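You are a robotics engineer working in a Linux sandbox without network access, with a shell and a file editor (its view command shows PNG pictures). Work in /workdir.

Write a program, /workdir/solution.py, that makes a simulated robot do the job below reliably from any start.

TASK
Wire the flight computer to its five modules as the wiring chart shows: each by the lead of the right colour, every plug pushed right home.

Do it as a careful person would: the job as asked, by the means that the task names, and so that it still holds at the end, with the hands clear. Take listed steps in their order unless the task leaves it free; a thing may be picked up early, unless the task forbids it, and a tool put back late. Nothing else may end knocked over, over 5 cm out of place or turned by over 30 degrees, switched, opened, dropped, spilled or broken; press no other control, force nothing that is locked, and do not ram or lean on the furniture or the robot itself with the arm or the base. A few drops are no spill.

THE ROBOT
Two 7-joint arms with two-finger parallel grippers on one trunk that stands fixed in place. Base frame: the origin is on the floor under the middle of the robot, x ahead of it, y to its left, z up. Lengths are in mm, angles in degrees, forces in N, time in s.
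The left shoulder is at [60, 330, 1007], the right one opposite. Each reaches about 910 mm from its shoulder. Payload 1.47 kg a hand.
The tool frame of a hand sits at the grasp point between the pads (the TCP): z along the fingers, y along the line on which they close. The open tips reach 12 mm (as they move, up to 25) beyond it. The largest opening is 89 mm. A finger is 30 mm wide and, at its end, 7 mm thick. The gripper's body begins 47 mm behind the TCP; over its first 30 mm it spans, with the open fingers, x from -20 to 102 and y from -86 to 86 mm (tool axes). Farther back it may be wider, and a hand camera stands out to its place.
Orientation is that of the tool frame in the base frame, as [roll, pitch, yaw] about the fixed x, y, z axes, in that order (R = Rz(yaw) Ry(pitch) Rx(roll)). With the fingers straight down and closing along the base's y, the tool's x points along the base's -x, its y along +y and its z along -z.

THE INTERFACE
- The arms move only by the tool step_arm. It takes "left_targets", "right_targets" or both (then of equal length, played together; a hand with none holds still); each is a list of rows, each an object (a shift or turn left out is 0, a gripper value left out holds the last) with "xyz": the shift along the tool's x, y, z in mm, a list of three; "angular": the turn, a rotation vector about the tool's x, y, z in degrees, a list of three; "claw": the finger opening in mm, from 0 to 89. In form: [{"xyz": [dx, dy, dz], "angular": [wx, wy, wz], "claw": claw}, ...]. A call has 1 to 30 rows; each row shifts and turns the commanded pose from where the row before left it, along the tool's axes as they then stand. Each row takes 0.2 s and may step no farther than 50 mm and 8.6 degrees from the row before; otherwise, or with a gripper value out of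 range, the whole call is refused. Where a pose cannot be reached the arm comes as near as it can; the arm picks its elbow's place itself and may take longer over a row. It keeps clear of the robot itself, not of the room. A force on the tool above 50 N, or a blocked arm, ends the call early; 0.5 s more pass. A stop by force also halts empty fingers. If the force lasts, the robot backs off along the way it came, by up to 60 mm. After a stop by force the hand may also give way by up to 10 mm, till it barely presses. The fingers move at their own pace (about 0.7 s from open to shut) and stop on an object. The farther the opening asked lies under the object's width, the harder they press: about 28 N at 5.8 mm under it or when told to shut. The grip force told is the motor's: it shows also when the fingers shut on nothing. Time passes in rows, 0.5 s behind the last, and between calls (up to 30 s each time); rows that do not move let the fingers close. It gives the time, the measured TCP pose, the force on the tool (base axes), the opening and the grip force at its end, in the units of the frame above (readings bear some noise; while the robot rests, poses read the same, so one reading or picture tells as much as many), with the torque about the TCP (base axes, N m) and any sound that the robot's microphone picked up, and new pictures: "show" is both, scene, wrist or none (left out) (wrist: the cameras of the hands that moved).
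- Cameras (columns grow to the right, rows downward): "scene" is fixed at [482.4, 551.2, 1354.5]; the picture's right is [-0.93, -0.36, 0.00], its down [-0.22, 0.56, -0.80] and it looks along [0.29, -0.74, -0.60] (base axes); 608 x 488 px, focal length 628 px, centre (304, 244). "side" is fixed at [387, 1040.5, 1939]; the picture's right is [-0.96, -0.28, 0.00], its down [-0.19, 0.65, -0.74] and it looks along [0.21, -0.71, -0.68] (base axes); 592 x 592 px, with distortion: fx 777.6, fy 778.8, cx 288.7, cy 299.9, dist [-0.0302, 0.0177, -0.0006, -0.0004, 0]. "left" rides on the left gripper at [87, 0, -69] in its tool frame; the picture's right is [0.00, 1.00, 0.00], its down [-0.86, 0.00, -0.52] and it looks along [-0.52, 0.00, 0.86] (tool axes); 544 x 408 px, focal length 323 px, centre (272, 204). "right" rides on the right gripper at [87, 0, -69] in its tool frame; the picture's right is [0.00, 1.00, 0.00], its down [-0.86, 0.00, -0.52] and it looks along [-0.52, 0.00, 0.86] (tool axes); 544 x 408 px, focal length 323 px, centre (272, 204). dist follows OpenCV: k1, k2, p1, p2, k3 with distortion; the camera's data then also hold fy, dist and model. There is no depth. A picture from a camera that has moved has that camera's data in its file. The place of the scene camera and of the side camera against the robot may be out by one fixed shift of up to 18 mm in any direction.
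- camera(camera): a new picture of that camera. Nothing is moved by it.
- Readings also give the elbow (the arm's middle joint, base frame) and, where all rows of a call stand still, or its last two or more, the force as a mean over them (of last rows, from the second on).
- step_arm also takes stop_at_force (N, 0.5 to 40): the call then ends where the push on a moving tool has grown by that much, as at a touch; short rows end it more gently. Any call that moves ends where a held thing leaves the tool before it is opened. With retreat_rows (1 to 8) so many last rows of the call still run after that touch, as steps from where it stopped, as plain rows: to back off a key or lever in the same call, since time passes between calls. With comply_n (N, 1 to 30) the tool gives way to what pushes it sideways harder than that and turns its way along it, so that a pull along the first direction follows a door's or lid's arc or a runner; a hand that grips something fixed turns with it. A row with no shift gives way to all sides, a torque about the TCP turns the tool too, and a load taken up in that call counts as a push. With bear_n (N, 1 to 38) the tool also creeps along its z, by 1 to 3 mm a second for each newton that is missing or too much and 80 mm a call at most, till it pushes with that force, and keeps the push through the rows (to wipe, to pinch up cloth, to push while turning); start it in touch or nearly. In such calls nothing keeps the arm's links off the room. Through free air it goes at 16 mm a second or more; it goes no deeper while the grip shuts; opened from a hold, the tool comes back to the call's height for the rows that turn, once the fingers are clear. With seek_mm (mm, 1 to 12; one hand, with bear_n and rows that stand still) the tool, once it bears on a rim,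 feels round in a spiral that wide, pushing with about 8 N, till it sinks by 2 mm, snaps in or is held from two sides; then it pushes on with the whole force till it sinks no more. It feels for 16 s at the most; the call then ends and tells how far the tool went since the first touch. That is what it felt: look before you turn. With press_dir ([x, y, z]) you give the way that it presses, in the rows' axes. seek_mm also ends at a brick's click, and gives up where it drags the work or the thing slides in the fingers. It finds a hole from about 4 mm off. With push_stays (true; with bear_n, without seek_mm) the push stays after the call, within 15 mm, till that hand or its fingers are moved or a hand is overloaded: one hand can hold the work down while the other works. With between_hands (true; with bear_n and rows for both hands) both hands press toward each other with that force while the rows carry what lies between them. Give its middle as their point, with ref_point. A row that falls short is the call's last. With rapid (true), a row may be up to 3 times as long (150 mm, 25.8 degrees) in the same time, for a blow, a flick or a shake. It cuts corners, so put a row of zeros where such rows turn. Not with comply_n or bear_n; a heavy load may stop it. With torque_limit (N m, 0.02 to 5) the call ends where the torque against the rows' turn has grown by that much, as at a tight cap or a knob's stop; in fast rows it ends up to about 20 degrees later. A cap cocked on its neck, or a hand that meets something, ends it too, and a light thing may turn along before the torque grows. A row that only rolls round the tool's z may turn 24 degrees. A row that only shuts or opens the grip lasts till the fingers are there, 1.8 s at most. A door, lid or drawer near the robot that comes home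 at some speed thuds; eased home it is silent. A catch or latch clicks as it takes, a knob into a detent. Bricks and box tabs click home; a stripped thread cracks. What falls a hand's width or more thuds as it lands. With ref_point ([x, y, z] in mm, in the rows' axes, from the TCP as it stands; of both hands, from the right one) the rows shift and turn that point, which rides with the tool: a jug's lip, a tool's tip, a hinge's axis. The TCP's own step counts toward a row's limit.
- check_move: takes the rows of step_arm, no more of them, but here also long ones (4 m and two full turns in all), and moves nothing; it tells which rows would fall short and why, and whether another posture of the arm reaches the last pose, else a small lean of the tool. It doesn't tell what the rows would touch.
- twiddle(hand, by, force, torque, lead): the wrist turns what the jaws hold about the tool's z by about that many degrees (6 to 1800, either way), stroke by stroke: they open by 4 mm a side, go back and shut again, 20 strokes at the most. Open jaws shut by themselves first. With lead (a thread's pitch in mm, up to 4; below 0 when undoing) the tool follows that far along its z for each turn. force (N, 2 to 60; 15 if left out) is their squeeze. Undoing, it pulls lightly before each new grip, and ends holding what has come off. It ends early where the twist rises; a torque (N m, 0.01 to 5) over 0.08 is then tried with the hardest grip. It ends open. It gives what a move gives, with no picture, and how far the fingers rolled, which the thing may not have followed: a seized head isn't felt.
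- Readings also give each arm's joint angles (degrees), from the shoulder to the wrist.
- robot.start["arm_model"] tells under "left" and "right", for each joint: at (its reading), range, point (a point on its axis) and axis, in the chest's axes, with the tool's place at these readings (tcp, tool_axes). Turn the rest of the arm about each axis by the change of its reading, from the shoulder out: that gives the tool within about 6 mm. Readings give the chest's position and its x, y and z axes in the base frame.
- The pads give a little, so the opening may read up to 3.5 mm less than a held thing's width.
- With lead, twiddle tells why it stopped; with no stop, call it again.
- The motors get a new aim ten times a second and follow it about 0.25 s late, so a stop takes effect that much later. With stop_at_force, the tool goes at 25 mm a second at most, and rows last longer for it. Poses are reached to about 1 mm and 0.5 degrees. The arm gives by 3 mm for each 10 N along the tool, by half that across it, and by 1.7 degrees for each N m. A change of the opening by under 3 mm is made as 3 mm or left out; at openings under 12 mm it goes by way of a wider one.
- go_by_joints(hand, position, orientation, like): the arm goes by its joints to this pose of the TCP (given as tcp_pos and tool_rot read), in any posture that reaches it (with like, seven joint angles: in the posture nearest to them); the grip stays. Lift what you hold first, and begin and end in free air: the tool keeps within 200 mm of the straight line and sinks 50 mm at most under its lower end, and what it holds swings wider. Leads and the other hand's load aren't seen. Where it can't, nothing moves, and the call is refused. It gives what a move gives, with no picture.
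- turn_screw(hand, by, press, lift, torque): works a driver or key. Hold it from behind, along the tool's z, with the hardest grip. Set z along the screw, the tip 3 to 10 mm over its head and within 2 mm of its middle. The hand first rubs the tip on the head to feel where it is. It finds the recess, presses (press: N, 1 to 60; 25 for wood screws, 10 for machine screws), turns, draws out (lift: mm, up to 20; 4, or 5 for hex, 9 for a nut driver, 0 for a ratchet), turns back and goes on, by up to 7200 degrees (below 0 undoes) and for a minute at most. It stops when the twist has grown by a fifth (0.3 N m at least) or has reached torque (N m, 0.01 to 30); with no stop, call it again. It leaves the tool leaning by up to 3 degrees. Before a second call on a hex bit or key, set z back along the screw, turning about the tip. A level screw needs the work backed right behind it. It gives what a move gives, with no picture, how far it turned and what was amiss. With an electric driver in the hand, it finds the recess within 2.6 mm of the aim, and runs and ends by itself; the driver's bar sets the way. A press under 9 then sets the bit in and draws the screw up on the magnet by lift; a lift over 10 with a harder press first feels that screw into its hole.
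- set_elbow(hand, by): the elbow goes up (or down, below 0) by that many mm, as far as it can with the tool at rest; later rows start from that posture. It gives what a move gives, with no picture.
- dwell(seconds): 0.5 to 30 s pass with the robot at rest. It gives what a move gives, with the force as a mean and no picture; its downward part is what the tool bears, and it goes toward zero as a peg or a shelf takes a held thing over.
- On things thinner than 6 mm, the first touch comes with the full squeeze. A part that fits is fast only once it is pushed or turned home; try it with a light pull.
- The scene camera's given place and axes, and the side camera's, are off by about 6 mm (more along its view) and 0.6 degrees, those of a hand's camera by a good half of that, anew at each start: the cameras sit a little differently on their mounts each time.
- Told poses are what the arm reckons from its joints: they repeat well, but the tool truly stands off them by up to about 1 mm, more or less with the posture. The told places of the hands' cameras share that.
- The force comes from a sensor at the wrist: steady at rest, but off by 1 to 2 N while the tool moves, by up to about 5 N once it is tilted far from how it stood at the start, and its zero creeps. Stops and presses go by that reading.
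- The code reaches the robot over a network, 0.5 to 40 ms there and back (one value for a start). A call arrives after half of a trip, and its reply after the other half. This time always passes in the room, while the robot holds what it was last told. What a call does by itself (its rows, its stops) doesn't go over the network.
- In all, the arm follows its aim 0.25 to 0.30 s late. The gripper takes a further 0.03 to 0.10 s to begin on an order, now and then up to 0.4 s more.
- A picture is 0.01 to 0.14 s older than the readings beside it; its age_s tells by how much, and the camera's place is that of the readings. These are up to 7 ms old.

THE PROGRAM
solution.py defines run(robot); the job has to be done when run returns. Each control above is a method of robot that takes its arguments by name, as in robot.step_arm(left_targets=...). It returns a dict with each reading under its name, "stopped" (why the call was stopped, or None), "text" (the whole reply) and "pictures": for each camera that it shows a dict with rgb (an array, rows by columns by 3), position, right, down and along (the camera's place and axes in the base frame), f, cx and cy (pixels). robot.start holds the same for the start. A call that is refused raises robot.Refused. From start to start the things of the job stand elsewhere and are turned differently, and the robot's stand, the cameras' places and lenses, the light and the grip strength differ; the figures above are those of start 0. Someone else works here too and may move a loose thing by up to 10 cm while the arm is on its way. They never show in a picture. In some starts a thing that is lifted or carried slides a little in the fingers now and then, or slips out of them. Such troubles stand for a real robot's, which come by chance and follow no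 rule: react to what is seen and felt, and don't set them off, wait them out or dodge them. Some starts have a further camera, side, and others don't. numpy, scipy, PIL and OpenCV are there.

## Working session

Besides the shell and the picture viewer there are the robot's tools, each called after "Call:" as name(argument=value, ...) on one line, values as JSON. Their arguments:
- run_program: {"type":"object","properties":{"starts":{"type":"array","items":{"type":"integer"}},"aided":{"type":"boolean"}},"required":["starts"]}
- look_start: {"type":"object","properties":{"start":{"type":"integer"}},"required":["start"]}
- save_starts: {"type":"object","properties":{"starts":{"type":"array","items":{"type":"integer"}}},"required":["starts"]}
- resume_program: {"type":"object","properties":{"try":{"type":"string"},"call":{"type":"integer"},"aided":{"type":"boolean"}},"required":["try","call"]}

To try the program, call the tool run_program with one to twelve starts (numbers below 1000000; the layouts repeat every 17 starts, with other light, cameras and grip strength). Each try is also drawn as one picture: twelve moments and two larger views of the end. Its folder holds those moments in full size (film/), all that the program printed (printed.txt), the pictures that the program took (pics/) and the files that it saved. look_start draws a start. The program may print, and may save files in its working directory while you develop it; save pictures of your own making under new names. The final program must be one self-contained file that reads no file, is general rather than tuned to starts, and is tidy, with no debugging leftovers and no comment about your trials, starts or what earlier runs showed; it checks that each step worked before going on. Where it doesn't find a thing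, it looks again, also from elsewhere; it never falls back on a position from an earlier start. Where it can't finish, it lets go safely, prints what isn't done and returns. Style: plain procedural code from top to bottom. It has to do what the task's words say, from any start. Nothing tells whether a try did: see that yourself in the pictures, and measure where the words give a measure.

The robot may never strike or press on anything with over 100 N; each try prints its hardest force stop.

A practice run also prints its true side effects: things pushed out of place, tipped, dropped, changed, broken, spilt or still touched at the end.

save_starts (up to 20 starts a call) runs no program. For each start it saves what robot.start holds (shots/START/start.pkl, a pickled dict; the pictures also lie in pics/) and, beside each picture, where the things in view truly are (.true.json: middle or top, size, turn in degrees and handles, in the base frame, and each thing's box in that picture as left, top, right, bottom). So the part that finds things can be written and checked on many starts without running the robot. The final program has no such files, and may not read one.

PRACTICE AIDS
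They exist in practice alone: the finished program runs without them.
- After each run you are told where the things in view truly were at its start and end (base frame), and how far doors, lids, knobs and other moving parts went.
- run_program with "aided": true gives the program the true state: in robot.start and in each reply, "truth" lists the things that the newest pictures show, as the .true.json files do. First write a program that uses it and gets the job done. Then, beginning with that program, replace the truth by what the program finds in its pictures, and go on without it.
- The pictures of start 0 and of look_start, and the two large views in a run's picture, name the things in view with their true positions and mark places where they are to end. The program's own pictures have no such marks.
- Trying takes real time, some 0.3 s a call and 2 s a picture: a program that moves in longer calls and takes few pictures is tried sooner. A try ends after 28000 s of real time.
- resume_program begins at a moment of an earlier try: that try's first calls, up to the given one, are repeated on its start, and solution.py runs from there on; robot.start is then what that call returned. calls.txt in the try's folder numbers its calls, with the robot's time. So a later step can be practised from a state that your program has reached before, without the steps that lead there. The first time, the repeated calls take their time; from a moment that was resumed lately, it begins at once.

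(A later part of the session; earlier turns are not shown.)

View /workdir/v/a.png

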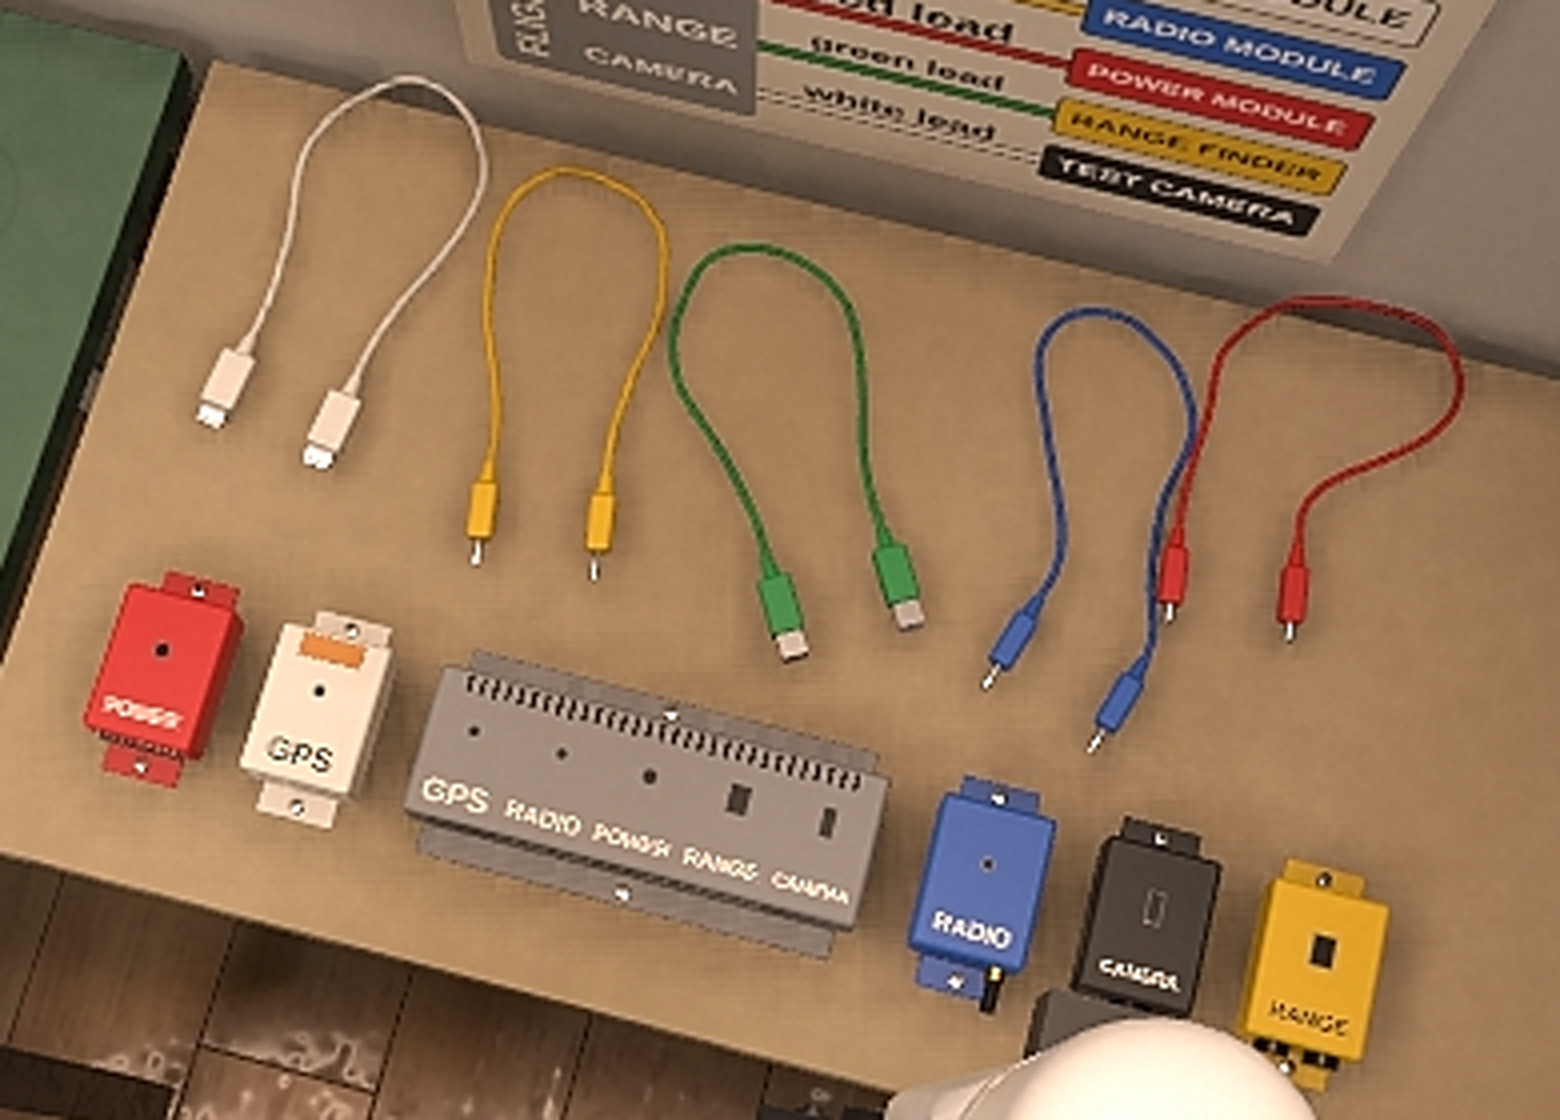

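```bash
cd /workdir; cat > lib0.py <<'E'
import numpy as np, cv2, pickle, time
from scipy.spatial.transform import Rotation as Rot
S={}
def rot(rpy): return Rot.from_euler('xyz',rpy,degrees=True).as_matrix()
def rpy(R): return Rot.from_matrix(R).as_euler('xyz',degrees=True).tolist()
def turn(axis,deg):
    axis=np.array(axis,float); return Rot.from_rotvec(axis/np.linalg.norm(axis)*np.radians(deg)).as_matrix()
DOWN=np.diag([-1.,1,-1])
def note(r):
    S.update({k:v for k,v in r.items() if k!='pictures'}); return r
def pose(h): return np.array(S[h+'_tcp_pos'],float),rot(S[h+'_tool_rot'])
def rows_to(p0,R0,p1,R1,mm=40,deg=8):
    rv=Rot.from_matrix(R0.T@R1).as_rotvec()
    n=int(max(1,np.ceil(np.linalg.norm(p1-p0)/mm),np.ceil(np.degrees(np.linalg.norm(rv))/deg)))
    out=[];R=R0
    for i in range(n):
        out.append({'xyz':(R.T@(p1-p0)/n).tolist(),'angular':np.degrees(rv/n).tolist()})
        R=R@Rot.from_rotvec(rv/n).as_matrix()
    return out
def move(robot,h,p,R=None,claw=None,mm=40,deg=8,**kw):
    p0,R0=pose(h)
    if R is None: R=R0
    rows=rows_to(p0,R0,np.array(p,float),R,mm,deg)
    if claw is not None: rows[0]['claw']=claw
    for i in range(0,len(rows),30):
        r=note(robot.step_arm(**{h+'_targets':rows[i:i+30]},**kw))
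        if r['stopped']: print('STOP',r['stopped']); break
    p1,R1=pose(h)
    print(h,'t',S['time'],'at',p1,'err',np.round(p1-p,1),round(np.degrees(Rot.from_matrix(R1.T@R).magnitude()),1),'F',S[h+'_contact_force'],'open',S[h+'_opening'],S[h+'_finger_force'],'q',S[h+'_joint angles'])
    return r
N=[0]
def snap(robot,c,tag=''):
    r=note(robot.camera(camera=c)); pic=r['pictures'][c]
    pic['S']={k:v for k,v in S.items() if k not in('text','arm_model')}
    pickle.dump(pic,open(f'p{N[0]:03d}_{c}{tag}.pkl','wb')); N[0]+=1
    return pic
E
cat > e1.py <<'E'
def run(robot):
    note(robot.start)
    t=time.time()
    move(robot,'left',[400,350,1000],DOWN)
    R=turn([0,1,0],31.2)@DOWN
    print(R)
    r=move(robot,'right',[520,-250,950],DOWN); print(r['text'])
    snap(robot,'right')
    for y in (-380,-300,-230,-160,-80):
        move(robot,'right',[600,y,830],DOWN); snap(robot,'right')
    R=turn([0,0,1],180)@turn([0,1,0],31.2)@DOWN
    move(robot,'right',[560,-200,900],DOWN)
    for k in (1,2): move(robot,'right',[560,-200,900],turn([0,0,1],-90*k)@DOWN)
    for y in (-380,-300,-230,-160,-80):
        move(robot,'right',[560,y,830],R); snap(robot,'right')
    snap(robot,'scene')
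    for c in (40,20,12,0):
        move(robot,'right',[560,-80,860],R,claw=c); r=note(robot.step_arm(right_targets=[{'claw':c}])); print(r['text']); snap(robot,'right')
    print(time.time()-t)
E
cat lib0.py e1.py > solution.py
```

```text
(no output)
```

Call:
run_program(starts=[0], aided=true)

```text
start 0: the program ran to its end; ended at 35 s after 39 calls; force stops 0; side effects: none; picture: runs/002_start0/film.png
truly, at the start (base frame, mm): white lead middle [793.0, 135.0, 744.0]; white plug middle [681.0, 156.0, 745.0], turned -87.0 degrees; white plug middle [690.0, 100.0, 745.0], turned -86.0 degrees; yellow lead middle [818.0, 47.0, 744.0]; yellow plug middle [708.0, 41.0, 746.0], turned -71.0 degrees; yellow plug middle [719.0, -15.0, 746.0], turned -72.0 degrees; green lead middle [805.0, -101.0, 743.0]; green plug middle [695.0, -71.0, 746.0], turned -91.0 degrees; green plug middle [694.0, -127.0, 746.0], turned -91.0 degrees; blue lead middle [845.0, -226.0, 743.0]; blue plug middle [742.0, -180.0, 746.0], turned -87.0 degrees; blue plug middle [745.0, -236.0, 746.0], turned -87.0 degrees; red lead middle [841.0, -380.0, 743.0]; red plug middle [758.0, -355.0, 746.0], turned -117.0 degrees; red plug middle [732.0, -405.0, 746.0], turned -117.0 degrees; red tape gun middle [464.0, 349.0, 769.0], turned 2.0 degrees
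truly, at the end (base frame, mm): white lead middle [793.0, 135.0, 744.0]; white plug middle [681.0, 156.0, 745.0], turned -87.0 degrees; white plug middle [690.0, 100.0, 745.0], turned -86.0 degrees; yellow lead middle [818.0, 47.0, 744.0]; yellow plug middle [708.0, 41.0, 746.0], turned -71.0 degrees; yellow plug middle [719.0, -15.0, 746.0], turned -72.0 degrees; green lead middle [805.0, -101.0, 743.0]; green plug middle [695.0, -71.0, 746.0], turned -91.0 degrees; green plug middle [694.0, -127.0, 746.0], turned -91.0 degrees; blue lead middle [845.0, -226.0, 743.0]; blue plug middle [742.0, -180.0, 746.0], turned -87.0 degrees; blue plug middle [745.0, -236.0, 746.0], turned -87.0 degrees; red lead middle [841.0, -380.0, 743.0]; red plug middle [758.0, -355.0, 746.0], turned -117.0 degrees; red plug middle [732.0, -405.0, 746.0], turned -117.0 degrees; red tape gun middle [464.0, 349.0, 769.0], turned 2.0 degrees
ht_tcp_pos: [559.9, -80.9, 860.7]
right_tool_rot: [-179.9, -31.2, 0.0]
right_contact_force: [0.6, 0.6, -0.3]
right_mean force: [0.64, 0.7, -0.38]
right_wrist_torque: [-0.08, 0.04, -0.06]
right_opening: 20.0
right_finger_force: 0.1
right_joint angles: [146.2, -31.5, -112.9, 124.1, -81.9, 40.1, 88.7]
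right_elbow: [229.0, -384.0, 1245.9]
right joints allow a turn about the tool's z of: [90.0, -260.0]
chest position: [-0.2, -0.0, 1007.0]
chest axes: [[1.0, 0.0, 0.0], [0.0, 1.0, 0.0], [0.0, 0.0, 1.0]]
right t 31.8 at [560.3 -79.4 859.4] err [ 0.3  0.6 -0.6] 0.1 F [0.8, 0.8, -0.2] open 11.8 0.0 q [146.7, -31.8, -113.1, 123.8, -82.1, 40.3, 88.9]
time: 32.7
left_tcp_pos: [399.7, 350.0, 999.4]
left_tool_rot: [-180.0, -0.1, 180.0]
left_contact_force: [0.0, 0.1, -0.1]
left_mean force: [0.0, 0.01, -0.04]
left_wrist_torque: [-0.01, 0.01, 0.0]
left_opening: 88.8
left_finger_force: 0.1
left_joint angles: [27.7, -29.9, -26.1, 136.4, -13.4, 71.4, -170.9]
left_elbow: [-22.0, 398.9, 1284.9]
right_tcp_pos: [560.3, -79.4, 859.4]
right_tool_rot: [-179.9, -31.2, 0.0]
right_contact_force: [0.8, 0.7, -0.2]
right_mean force: [0.78, 0.74, -0.22]
right_wrist_torque: [-0.08, 0.07, -0.06]
right_opening: 11.8
right_finger_force: 0.1
right_joint angles: [146.7, -31.8, -113.1, 123.9, -82.1, 40.3, 88.9]
right_elbow: [230.0, -384.0, 1244.9]
right joints allow a turn about the tool's z of: [90.0, -260.0]
chest position: [-0.2, -0.0, 1007.0]
chest axes: [[1.0, 0.0, 0.0], [0.0, 1.0, 0.0], [0.0, 0.0, 1.0]]
right t 34.1 at [560.6 -79.2 860.5] err [0.6 0.8 0.5] 0.1 F [0.8, 0.6, -0.3] open 0.0 22.0 q [146.6, -31.7, -113.0, 123.9, -81.9, 40.3, 88.8]
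time: 35.0
left_tcp_pos: [399.7, 350.0, 999.4]
left_tool_rot: [-180.0, -0.1, 180.0]
left_contact_force: [-0.1, 0.0, 0.0]
left_mean force: [-0.01, -0.01, -0.04]
left_wrist_torque: [0.0, 0.0, 0.0]
left_opening: 88.8
left_finger_force: 0.0
left_joint angles: [27.7, -29.9, -26.1, 136.4, -13.4, 71.4, -170.9]
left_elbow: [-22.0, 398.9, 1284.9]
right_tcp_pos: [560.6, -79.2, 860.5]
right_tool_rot: [-179.9, -31.2, 0.0]
right_contact_force: [0.8, 0.7, -0.4]
right_mean force: [0.74, 0.67, -0.33]
right_wrist_torque: [-0.07, 0.07, -0.06]
right_opening: 0.0
right_finger_force: 21.5
right_joint angles: [146.6, -31.7, -113.0, 123.9, -81.9, 40.3, 88.8]
right_elbow: [230.0, -384.0, 1244.9]
right joints allow a turn about the tool's z of: [90.0, -260.0]
chest position: [-0.2, -0.0, 1007.0]
chest axes: [[1.0, 0.0, 0.0], [0.0, 1.0, 0.0], [0.0, 0.0, 1.0]]
22.134982109069824
```

```bash
cd /workdir; ls runs/002_start0 runs/002_start0/pics | head -70; grep -E "^(right|left) t|STOP" runs/002_start0/printed.txt | cut -c1-200; head -5 runs/002_start0/calls.txt | cut -c1-300
cat > sheet.py <<'E'
import sys,pickle,glob,cv2,numpy as np
def sheet(files,out,cols=3,sc=1):
    ims=[]
    for f in files:
        im=pickle.load(open(f,'rb'))['rgb'][:,:,::-1].copy() if f.endswith('pkl') else cv2.imread(f)
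        im=cv2.resize(im,(int(544*sc),int(408*sc)),interpolation=cv2.INTER_CUBIC); cv2.putText(im,f.split('/')[-1][:-4],(3,14),0,.5,(0,255,255),1); ims.append(im)
    while len(ims)%cols: ims.append(ims[0]*0)
    cv2.imwrite(out,np.vstack([np.hstack(ims[i:i+cols]) for i in range(0,len(ims),cols)]))
if __name__=='__main__':
    d=sys.argv[1]; fs=sorted(glob.glob(d+'/p[0-9]*.pkl'))
    idx=eval(sys.argv[2]) if len(sys.argv)>2 else range(len(fs))
    sheet([fs[i] for i in idx],'v/a.png',int(sys.argv[3]) if len(sys.argv)>3 else 3,float(sys.argv[4]) if len(sys.argv)>4 else 1)
E
python3 sheet.py runs/002_start0 "[1,2,4,6,7,9,10,12,14]"
```

```text
runs/002_start0:
calls.txt
film
film.png
p000_right.pkl
p001_right.pkl
p002_right.pkl
p003_right.pkl
p004_right.pkl
p005_right.pkl
p006_right.pkl
p007_right.pkl
p008_right.pkl
p009_right.pkl
p010_right.pkl
p011_scene.pkl
p012_right.pkl
p013_right.pkl
p014_right.pkl
p015_right.pkl
pics
printed.txt
solution.py

runs/002_start0/pics:
000_left.json
000_left.png
000_right.json
000_right.png
000_scene.json
000_scene.png
000_side.json
000_side.png
003_right.json
003_right.png
006_right.json
006_right.png
008_right.json
008_right.png
010_right.json
010_right.png
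012_right.json
012_right.png
015_right.json
015_right.png
022_right.json
022_right.png
024_right.json
024_right.png
026_right.json
026_right.png
028_right.json
028_right.png
031_right.json
031_right.png
032_scene.json
032_scene.png
035_right.json
035_right.png
038_right.json
038_right.png
042_right.json
042_right.png
045_right.json
045_right.png
left t 1.8 at [399.6 350.2 998.9] err [-0.4  0.2 -1.1] 0.2 F [-0.1, -0.3, -0.1] open 88.8 0.0 q [27.7, -29.9, -26.2, 136.5, -13.3, 71.3, -171.1]
right t 3.6 at [ 518.9 -250.5  950.2] err [-1.1 -0.5  0.2] 0.3 F [-0.1, 0.2, 0.0] open 88.8 0.0 q [105.6, -23.0, -87.7, 118.1, -25.5, 65.5, -150.7]
right t 5.3 at [ 601.4 -379.1  829.8] err [ 1.4  0.9 -0.2] 0.3 F [0.1, -0.3, 0.2] open 88.8 0.0 q [122.9, -41.6, -118.9, 107.2, -43.0, 58.0, -157.4]
right t 6.5 at [ 600.2 -299.2  830.7] err [0.2 0.8 0.7] 0.2 F [0.0, 0.2, 0.2] open 88.8 0.1 q [130.8, -41.1, -118.6, 108.0, -43.0, 57.7, -148.6]
right t 7.5 at [ 600.2 -230.7  829.6] err [ 0.2 -0.7 -0.4] 0.2 F [0.3, 0.0, -0.2] open 88.8 0.1 q [139.7, -42.3, -119.6, 105.7, -43.3, 58.7, -141.6]
right t 9.3 at [ 599.8 -160.9  829.6] err [-0.2 -0.9 -0.4] 0.1 F [0.3, 0.0, 0.2] open 88.8 0.1 q [149.4, -44.7, -120.8, 101.2, -44.0, 60.5, -135.1]
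right t 10.6 at [599.9 -79.5 829.5] err [-0.1  0.5 -0.5] 0.3 F [0.0, 0.4, 0.0] open 88.8 0.0 q [161.9, -48.9, -122.9, 92.7, -44.8, 64.0, -129.3]
right t 12.7 at [ 559.8 -198.6  900.3] err [-0.2  1.4  0.3] 0.2 F [0.0, 0.3, -0.1] open 88.8 0.2 q [132.6, -33.2, -107.7, 110.2, -35.6, 63.8, -140.4]
right t 15.7 at [ 560.2 -200.5  900.9] err [ 0.2 -0.5  0.9] 0.2 F [0.1, -0.1, 0.1] open 88.8 0.1 q [144.3, -21.3, -124.6, 111.5, -20.7, 57.9, -60.8]
right t 19.4 at [ 560.5 -201.4  899.6] err [ 0.5 -1.4 -0.4] 0.4 F [0.1, 0.3, -0.1] open 88.8 0.0 q [152.0, -18.0, -133.9, 112.0, -15.5, 56.3, 25.0]
right t 20.9 at [ 558.9 -378.5  829.2] err [-1.1  1.5 -0.8] 0.2 F [0.9, 1.2, -0.1] open 88.8 0.2 q [150.7, -11.9, -164.9, 144.1, -39.0, -7.8, 24.7]
right t 23.3 at [ 560.7 -300.9  831. ] err [ 0.7 -0.9  1. ] 0.3 F [0.8, 0.9, -0.1] open 88.8 0.0 q [115.6, -23.4, -118.9, 136.1, -91.6, 14.7, 76.3]
right t 24.5 at [ 559.8 -229.6  829.4] err [-0.2  0.4 -0.6] 0.4 F [0.6, 0.9, 0.0] open 88.8 0.0 q [125.0, -25.5, -117.0, 134.6, -91.2, 21.7, 83.9]
right t 25.4 at [ 560.2 -161.4  829.2] err [ 0.2 -1.4 -0.8] 0.5 F [0.7, 0.8, -0.5] open 88.8 0.1 q [136.2, -29.2, -116.4, 130.6, -88.8, 30.8, 88.4]
right t 26.8 at [559.6 -78.8 830.9] err [-0.4  1.2  0.9] 0.2 F [0.5, 0.8, -0.4] open 88.8 0.1 q [150.4, -34.8, -117.6, 123.6, -87.9, 39.9, 93.4]
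right t 27.7 at [560.  -80.8 859.6] err [ 0.  -0.8 -0.4] 0.1 F [0.7, 0.8, -0.5] open 40.0 0.1 q [146.3, -31.6, -113.0, 124.1, -82.1, 40.0, 88.9]
right t 29.8 at [559.9 -80.9 860.7] err [-0.1 -0.9  0.7] 0.1 F [0.6, 0.7, -0.3] open 20.0 0.1 q [146.2, -31.5, -112.9, 124.1, -81.9, 40.1, 88.7]
right t 31.8 at [560.3 -79.4 859.4] err [ 0.3  0.6 -0.6] 0.1 F [0.8, 0.8, -0.2] open 11.8 0.0 q [146.7, -31.8, -113.1, 123.8, -82.1, 40.3, 88.9]
right t 34.1 at [560.6 -79.2 860.5] err [0.6 0.8 0.5] 0.1 F [0.8, 0.6, -0.3] open 0.0 22.0 q [146.6, -31.7, -113.0, 123.9, -81.9, 40.3, 88.8]
1 1.8 s step_arm
2 3.6 s step_arm
3 3.6 s camera
4 5.3 s step_arm
5 5.4 s camera
```

View /workdir/v/a.png

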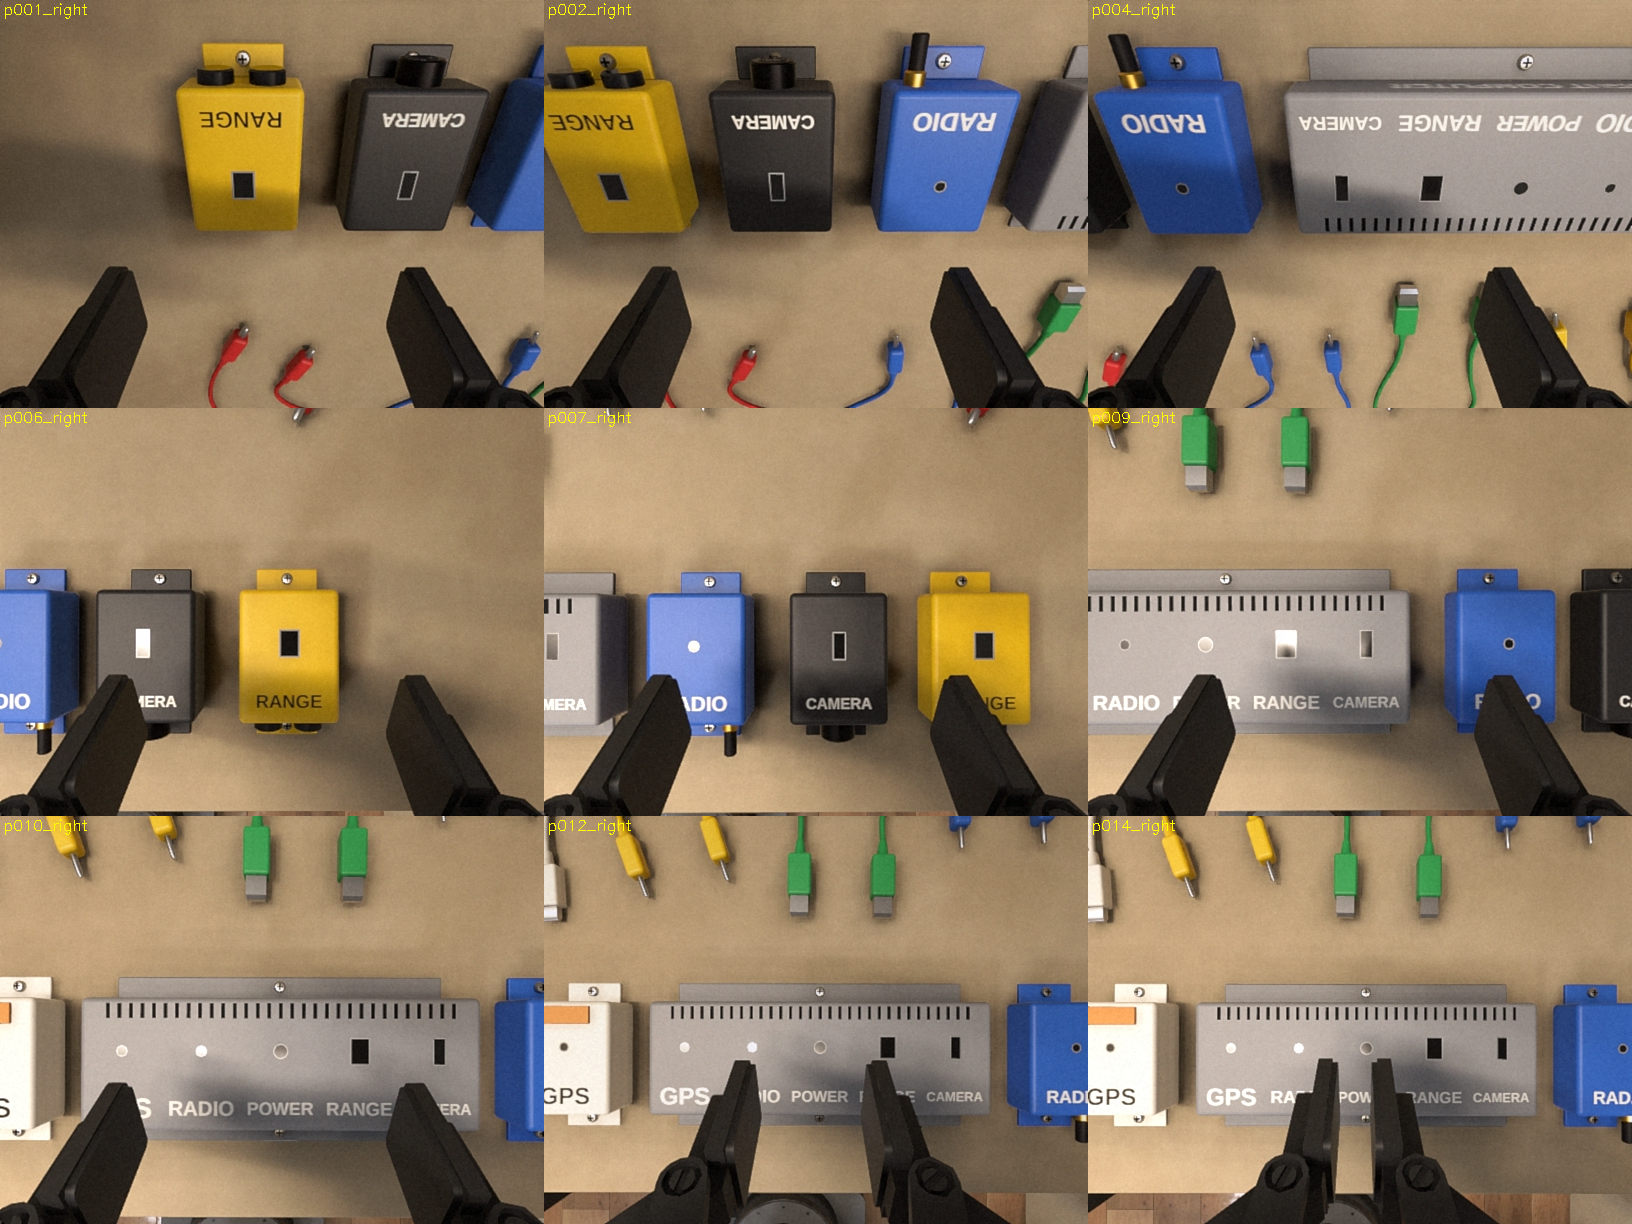

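```bash
cd /workdir; cat > vis.py <<'E'
import pickle,glob,cv2,numpy as np
def load(run,i): return pickle.load(open(glob.glob(f'runs/{run}*/p{i:03d}_*.pkl')[0],'rb'))
def proj(pic,P):
    d=np.asarray(P,float)-pic['position']; z=d@pic['along']
    return np.stack([pic['cx']+pic['f']*(d@pic['right'])/z,pic['cy']+pic['f']*(d@pic['down'])/z],-1)
def ray(pic,u,v):
    d=pic['along']+(u-pic['cx'])/pic['f']*pic['right']+(v-pic['cy'])/pic['f']*pic['down']; return d/np.linalg.norm(d)
def onz(pic,u,v,z):
    d=ray(pic,u,v); return pic['position']+d*(z-pic['position'][2])/d[2]
def tri(obs):
    A=np.zeros((3,3));b=np.zeros(3)
    for pic,u,v in obs:
        d=ray(pic,u,v);M=np.eye(3)-np.outer(d,d);A+=M;b+=M@pic['position']
    return np.linalg.solve(A,b)
def crop(pic,u,v,w,h,s):
    im=pic['rgb'][:,:,::-1]; M=np.array([[s,0,-s*(u-w/2)],[0,s,-s*(v-h/2)]],float)
    return cv2.warpAffine(im,M,(int(w*s),int(h*s)),flags=cv2.INTER_CUBIC)
E
python3 -c "
from vis import *
L=lambda i:load('002',i)
a=[crop(L(4),320,305,70,70,6),crop(L(9),110,55,70,70,6),crop(L(2),515,305,70,70,6),crop(L(1),243,186,70,70,6),crop(L(2),233,186,70,70,6),crop(L(4),343,188,70,70,6)]
cv2.imwrite('v/a.png',np.vstack([np.hstack(a[:3]),np.hstack(a[3:])]))
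print(tri([(L(1),243,185),(L(2),69,187)]),tri([(L(1),243,185),(L(6),290,235)]),tri([(L(6),290,235),(L(7),440,237)]))
for u,v in ((122,235),(201,235),(280,235),(360,235),(440,235)): print(onz(L(10),u,v,770))
"
```

```text
[ 583.4974211  -392.56006634  768.40743648] [ 581.71408356 -390.75672829  771.68807681] [ 581.34217725 -389.64927401  765.27945574]
[581.81392605  -2.52364075 770.        ]
[581.95164288 -42.80524287 770.        ]
[582.08934625 -83.08290479 770.        ]
[ 582.22877897 -123.8663958   770.        ]
[ 582.36819788 -164.64584741  770.        ]
```

View /workdir/v/a.png

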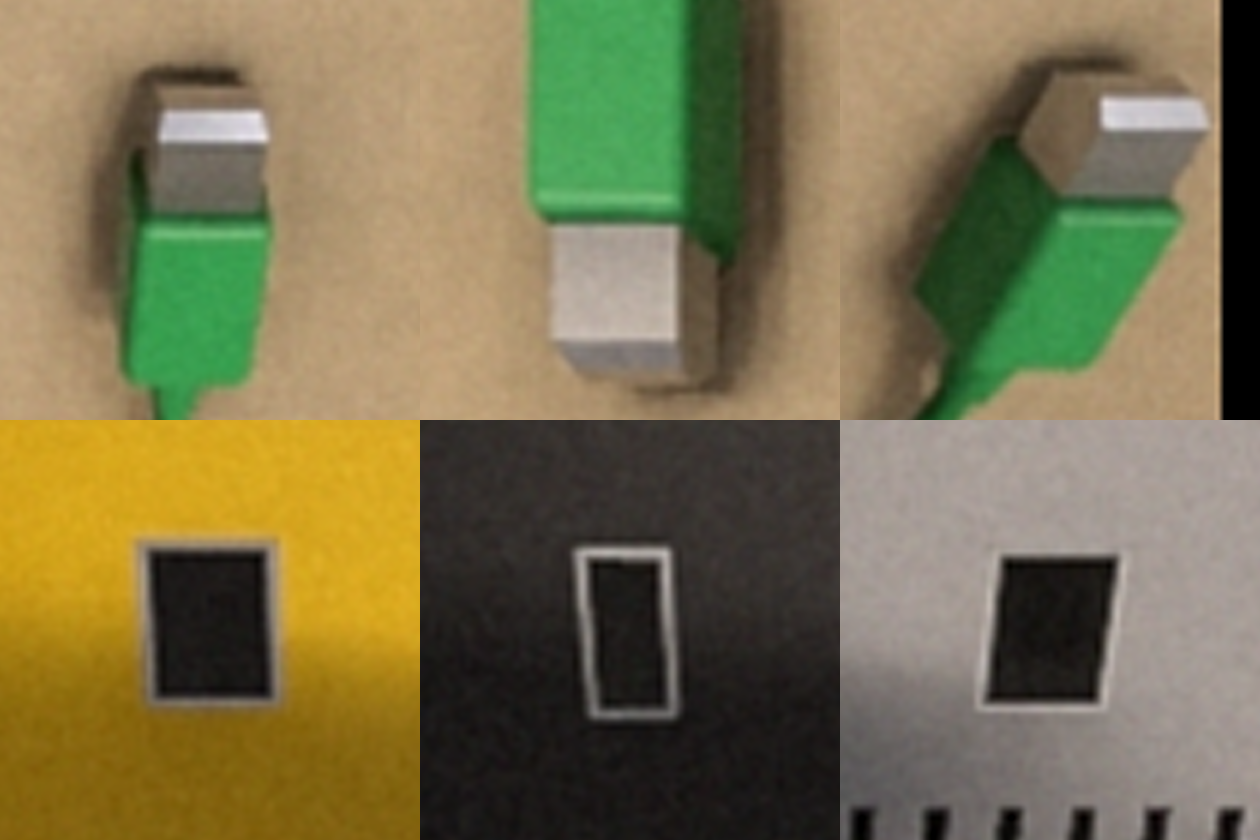

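```bash
cd /workdir; cat > e2.py <<'E'
def tool(taild,th=0):
    # camera on the cable side
    t=np.array([np.cos(np.radians(taild)),np.sin(np.radians(taild)),0]);z=np.array([0,0,-1.])
    R=np.column_stack([t,np.cross(z,t),z])
    return R@turn([0,1,0],-th)
def run(robot):
    note(robot.start)
    move(robot,'left',[400,350,1000],DOWN)
    move(robot,'right',[560,-236,900],DOWN,claw=30)
    for k in (1,2): move(robot,'right',[560,-236,900],turn([0,0,1],-90*k)@DOWN)
    R=tool(3)
    move(robot,'right',[748,-236,820],R); snap(robot,'right')
    for i in range(3): r=note(robot.step_arm(right_targets=[{}])); print(S['right_tcp_pos'])
    r=move(robot,'right',[748,-236,755],R,stop_at_force=4); print(r['text']); snap(robot,'right')
    p,_=pose('right')
    move(robot,'right',p+[0,0,3],R)
    r=note(robot.step_arm(right_targets=[{'claw':0}])); print(r['text']); snap(robot,'right')
    move(robot,'right',[720,-236,830],R); snap(robot,'right'); snap(robot,'scene')
    R=turn([0,1,0],-90)@tool(0)
    move(robot,'right',[600,-236,850],R); snap(robot,'right'); snap(robot,'scene')
    move(robot,'right',[563,-258,815],R); snap(robot,'right'); snap(robot,'scene'); snap(robot,'side')
E
cat lib0.py e2.py > solution.py
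```

```text
(no output)
```

Call:
run_program(starts=[0], aided=true)

```text
start 0: the program ran to its end; ended at 24 s after 24 calls; force stops 0; side effects: lm blue lead b is still touched; picture: runs/003_start0/film.png
truly, at the start (base frame, mm): white lead middle [793.0, 135.0, 744.0]; white plug middle [681.0, 156.0, 745.0], turned -87.0 degrees; white plug middle [690.0, 100.0, 745.0], turned -86.0 degrees; yellow lead middle [818.0, 47.0, 744.0]; yellow plug middle [708.0, 41.0, 746.0], turned -71.0 degrees; yellow plug middle [719.0, -15.0, 746.0], turned -72.0 degrees; green lead middle [805.0, -101.0, 743.0]; green plug middle [695.0, -71.0, 746.0], turned -91.0 degrees; green plug middle [694.0, -127.0, 746.0], turned -91.0 degrees; blue lead middle [845.0, -226.0, 743.0]; blue plug middle [742.0, -180.0, 746.0], turned -87.0 degrees; blue plug middle [745.0, -236.0, 746.0], turned -87.0 degrees; red lead middle [841.0, -380.0, 743.0]; red plug middle [758.0, -355.0, 746.0], turned -117.0 degrees; red plug middle [732.0, -405.0, 746.0], turned -117.0 degrees; red tape gun middle [464.0, 349.0, 769.0], turned 2.0 degrees
truly, at the end (base frame, mm): white lead middle [793.0, 135.0, 744.0]; white plug middle [681.0, 156.0, 745.0], turned -87.0 degrees; white plug middle [690.0, 100.0, 745.0], turned -86.0 degrees; yellow lead middle [818.0, 47.0, 744.0]; yellow plug middle [708.0, 41.0, 746.0], turned -71.0 degrees; yellow plug middle [719.0, -15.0, 746.0], turned -72.0 degrees; green lead middle [805.0, -101.0, 743.0]; green plug middle [695.0, -71.0, 746.0], turned -91.0 degrees; green plug middle [694.0, -127.0, 746.0], turned -91.0 degrees; blue lead middle [667.0, -295.0, 794.0]; blue plug middle [733.0, -172.0, 748.0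], turned 178.0 degrees; blue plug middle [586.0, -258.0, 813.0], turned -91.0 degrees; red lead middle [841.0, -380.0, 743.0]; red plug middle [758.0, -355.0, 746.0], turned -117.0 degrees; red plug middle [732.0, -405.0, 746.0], turned -117.0 degrees; red tape gun middle [464.0, 349.0, 769.0], turned 2.0 degrees
 -236.1  764.4] err [-0.5 -0.1  9.4] 0.1 F [-0.4, 0.2, 1.1] open 29.6 0.3 q [167.5, -67.5, -138.6, 56.6, -40.9, 68.4, 20.9]
time: 17.1
left_tcp_pos: [399.4, 350.3, 999.6]
left_tool_rot: [180.0, -0.1, 180.0]
left_contact_force: [-0.1, 0.0, -0.1]
left_wrist_torque: [0.01, -0.02, 0.01]
left_opening: 88.8
left_finger_force: 0.1
left_joint angles: [27.7, -29.9, -26.1, 136.4, -13.4, 71.5, -170.9]
left_elbow: [-22.0, 398.8, 1285.0]
right_tcp_pos: [747.5, -236.1, 764.4]
right_tool_rot: [-179.9, 0.0, 2.9]
right_contact_force: [-0.4, 0.2, 1.1]
right_wrist_torque: [-0.06, 0.02, -0.01]
right_opening: 29.6
right_finger_force: 0.3
right_joint angles: [167.5, -67.5, -138.6, 56.6, -40.9, 68.4, 20.9]
right_elbow: [345.7, -357.9, 1083.0]
right joints allow a turn about the tool's z of: [160.0, -200.0]
chest position: [-0.2, -0.0, 1007.0]
chest axes: [[1.0, 0.0, 0.0], [0.0, 1.0, 0.0], [0.0, 0.0, 1.0]]
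stopped in row 2 (right hand): the force on the tool changed by as much as was asked; the commanded pose now lies on the row's line, as far along as the tool got
right t 17.8 at [ 747.4 -236.2  767.9] err [-0.1 -0.1  0.5] 0.2 F [0.0, 0.0, 0.0] open 29.6 0.1 q [167.3, -67.1, -138.5, 56.8, -40.9, 68.6, 21.0]
time: 19.0
left_tcp_pos: [399.4, 350.3, 999.6]
left_tool_rot: [180.0, -0.1, 180.0]
left_contact_force: [0.1, -0.1, -0.1]
left_mean force: [0.03, -0.01, -0.08]
left_wrist_torque: [0.01, 0.01, 0.01]
left_opening: 88.8
left_finger_force: 0.0
left_joint angles: [27.7, -29.9, -26.1, 136.4, -13.4, 71.5, -170.9]
left_elbow: [-22.0, 398.8, 1285.0]
right_tcp_pos: [747.4, -236.3, 768.1]
right_tool_rot: [-179.9, -0.1, 3.4]
right_contact_force: [-0.1, 0.2, 0.7]
right_mean force: [-0.13, 0.21, 0.52]
right_wrist_torque: [-0.04, -0.01, -0.01]
right_opening: 11.8
right_finger_force: 27.8
right_joint angles: [167.3, -67.1, -138.4, 56.8, -41.0, 68.6, 20.5]
right_elbow: [346.0, -359.2, 1084.9]
right joints allow a turn about the tool's z of: [160.0, -200.0]
chest position: [-0.2, -0.0, 1007.0]
chest axes: [[1.0, 0.0, 0.0], [0.0, 1.0, 0.0], [0.0, 0.0, 1.0]]
right t 20.1 at [ 720.5 -235.6  829.8] err [ 0.5  0.4 -0.2] 0.2 F [0.0, 0.2, 0.4] open 11.8 28.4 q [161.6, -56.9, -134.2, 68.2, -39.8, 70.1, 23.8]
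right t 23.2 at [ 599.9 -236.2  850.3] err [-0.1 -0.2  0.3] 0.4 F [1.7, 0.6, -1.8] open 11.8 28.2 q [147.0, -35.5, -136.3, 146.1, -175.4, 85.3, 156.3]
right t 24.2 at [ 563.3 -258.   815.2] err [0.3 0.  0.2] 0.1 F [1.6, 1.0, -1.5] open 11.8 28.4 q [162.0, -34.3, -153.0, 151.1, -175.3, 93.6, 165.3]
```

```bash
cd /workdir; grep -vE "^(left_|right_|chest|time|right joints)" runs/003_start0/printed.txt | cut -c1-200|head -12; python3 sheet.py runs/003_start0 "[0,1,2,3,4,6,7,8,9]"
```

```text
left t 1.9 at [399.  350.1 999.2] err [-1.   0.1 -0.8] 0.1 F [0.3, 0.0, 0.1] open 88.8 0.0 q [27.7, -30.0, -26.1, 136.5, -13.3, 71.4, -170.9]
right t 3.9 at [ 559.7 -235.9  901. ] err [-0.3  0.1  1. ] 0.2 F [-0.1, 0.9, 0.5] open 29.6 0.1 q [127.3, -30.0, -108.0, 112.4, -32.7, 62.0, -146.4]
right t 6.8 at [ 560.8 -236.8  898.8] err [ 0.8 -0.8 -1.2] 0.2 F [0.4, 0.0, 0.1] open 29.6 0.0 q [139.6, -19.1, -124.7, 113.9, -19.0, 56.2, -65.8]
right t 9.8 at [ 559.6 -235.6  900. ] err [-0.4  0.4  0. ] 0.2 F [0.2, 0.1, 0.1] open 29.6 0.0 q [149.3, -15.4, -135.7, 114.2, -13.2, 55.3, 20.1]
right t 11.7 at [ 747.8 -235.1  819.5] err [-0.2  0.9 -0.5] 0.1 F [0.1, 0.5, -0.4] open 29.6 0.0 q [167.9, -63.0, -138.1, 55.1, -38.3, 73.4, 19.8]
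[747.9, -235.7, 820.0]
[747.8, -235.6, 820.2]
[747.9, -235.6, 820.2]
STOP stopped in row 2 (right hand): the force on the tool changed by as much as was asked; the commanded pose now lies on the row's line, as far along as the tool got
right t 17.1 at [ 747.5 -236.1  764.4] err [-0.5 -0.1  9.4] 0.1 F [-0.4, 0.2, 1.1] open 29.6 0.3 q [167.5, -67.5, -138.6, 56.6, -40.9, 68.4, 20.9]
stopped in row 2 (right hand): the force on the tool changed by as much as was asked; the commanded pose now lies on the row's line, as far along as the tool got
right t 17.8 at [ 747.4 -236.2  767.9] err [-0.1 -0.1  0.5] 0.2 F [0.0, 0.0, 0.0] open 29.6 0.1 q [167.3, -67.1, -138.5, 56.8, -40.9, 68.6, 21.0]
```

View /workdir/v/a.png

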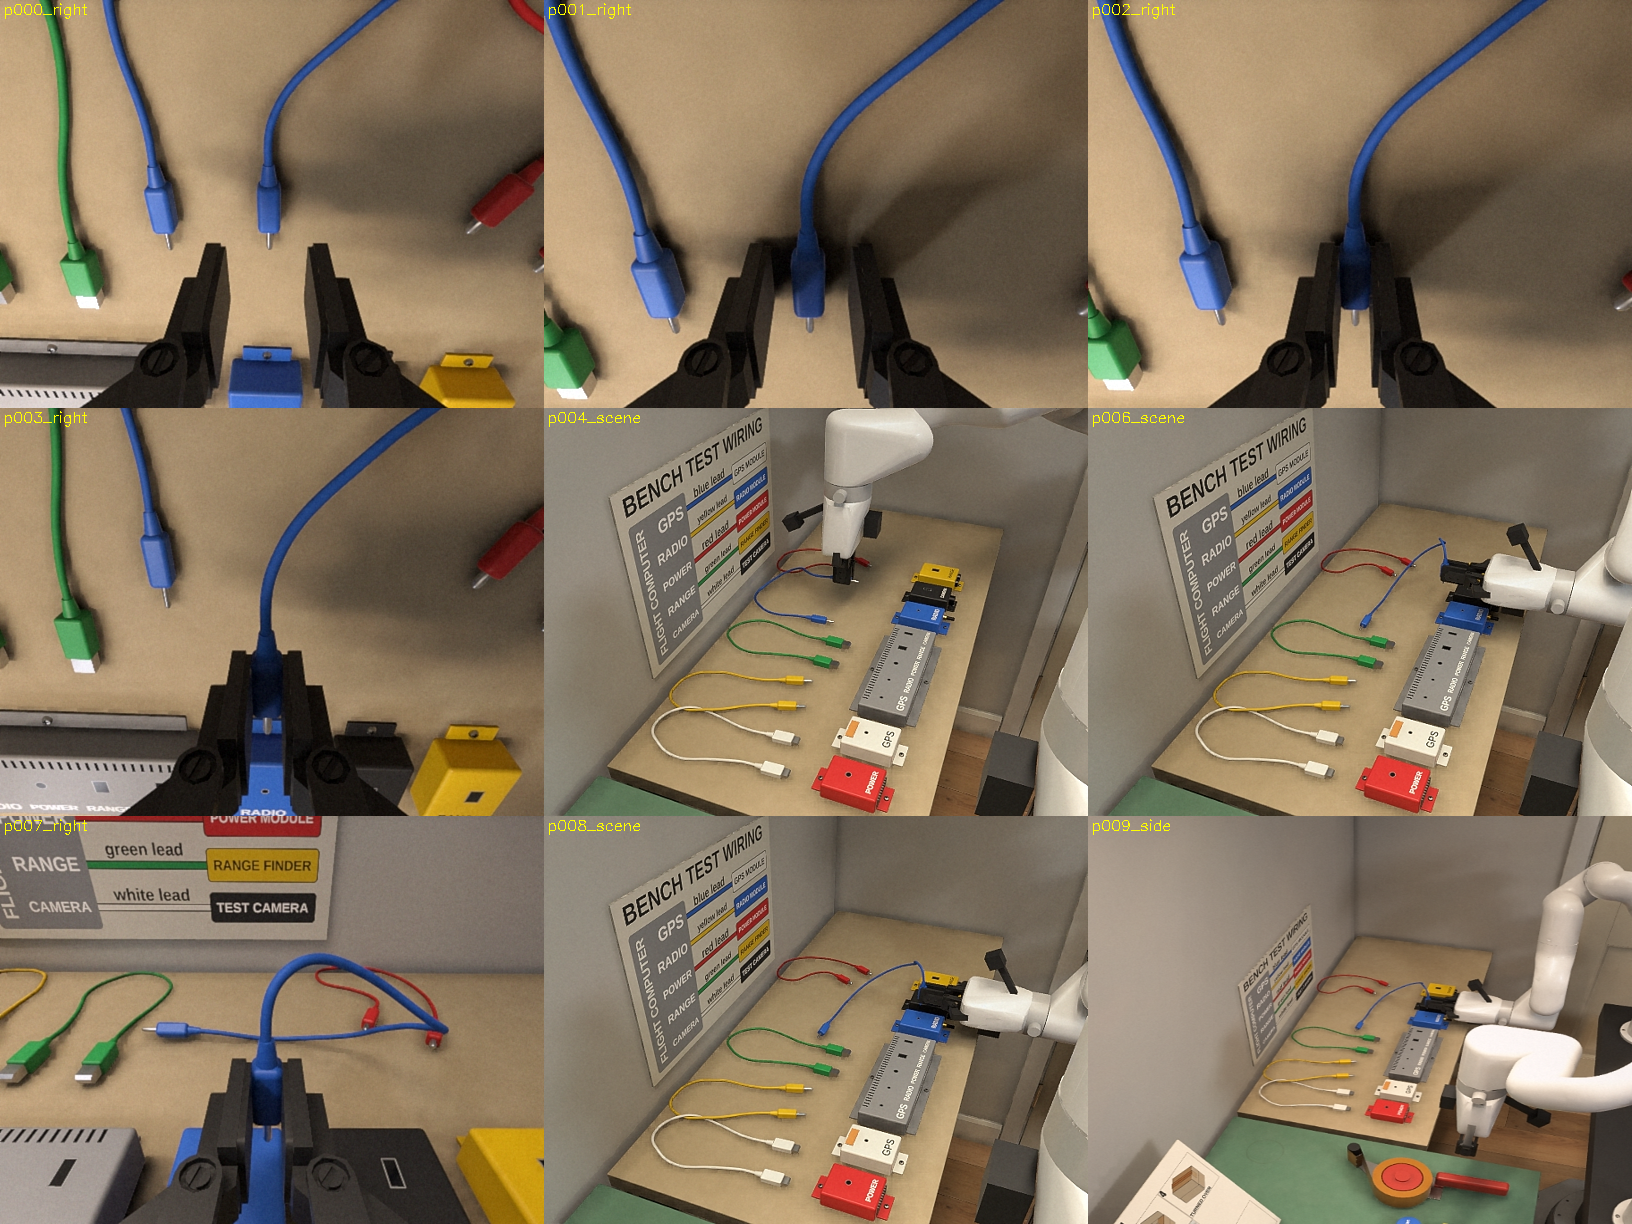

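```bash
cd /workdir; python3 -c "
from vis import *
L=lambda i:load('002',i)
print(onz(L(2),396,187,770),onz(L(7),150,238,770),onz(L(4),94,188,770),onz(L(9),421,236,770))
"; tail -3 runs/003_start0/calls.txt
cat > e3.py <<'E'
def short(r,h='right'):
    print('   ',[l for l in r['text'].split('\n') if not l.startswith(('left_','right_','chest','time','right joints','left joints'))], S['time'],S[h+'_tcp_pos'],S[h+'_tool_rot'],S[h+'_contact_force'],S[h+'_wrist_torque'],S[h+'_opening'])
def run(robot):
    note(robot.start)
    R=pose('right')[1]
    r=move(robot,'right',[559,-258,805],R); snap(robot,'right')
    r=move(robot,'right',[559,-258,780],R,stop_at_force=3); short(r); snap(robot,'right')
    r=note(robot.step_arm(right_targets=[{}]*3,bear_n=20,seek_mm=5,press_dir=[-1,0,0])); short(r); snap(robot,'right')
    r=note(robot.dwell(seconds=1)); short(r)
    r=note(robot.step_arm(right_targets=[{'claw':24}])); short(r); snap(robot,'right')
    p,R=pose('right')
    move(robot,'right',p+[-50,0,10],R); snap(robot,'right');snap(robot,'scene')
    move(robot,'right',[450,-150,1000],R)
    move(robot,'right',[450,-50,1000],R,claw=12)
    move(robot,'left',[400,300,1000],turn([1,0,0],-90)@DOWN);snap(robot,'left')
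    move(robot,'left',[420,130,1000],turn([1,0,0],-90)@DOWN);snap(robot,'left')
    move(robot,'left',[420,130,1000],turn([0,0,1],-31)@turn([1,0,0],-90)@DOWN);snap(robot,'left')
E
cat lib0.py e3.py > solution.py
```

```text
[ 582.90158378 -242.53614382  770.        ] [ 581.68291724 -239.04537484  770.        ] [ 582.89238061 -242.1334728   770.        ] [ 581.84384269 -237.1494295   770.        ]
22 24.2 s camera
23 24.2 s camera
24 24.3 s camera
```

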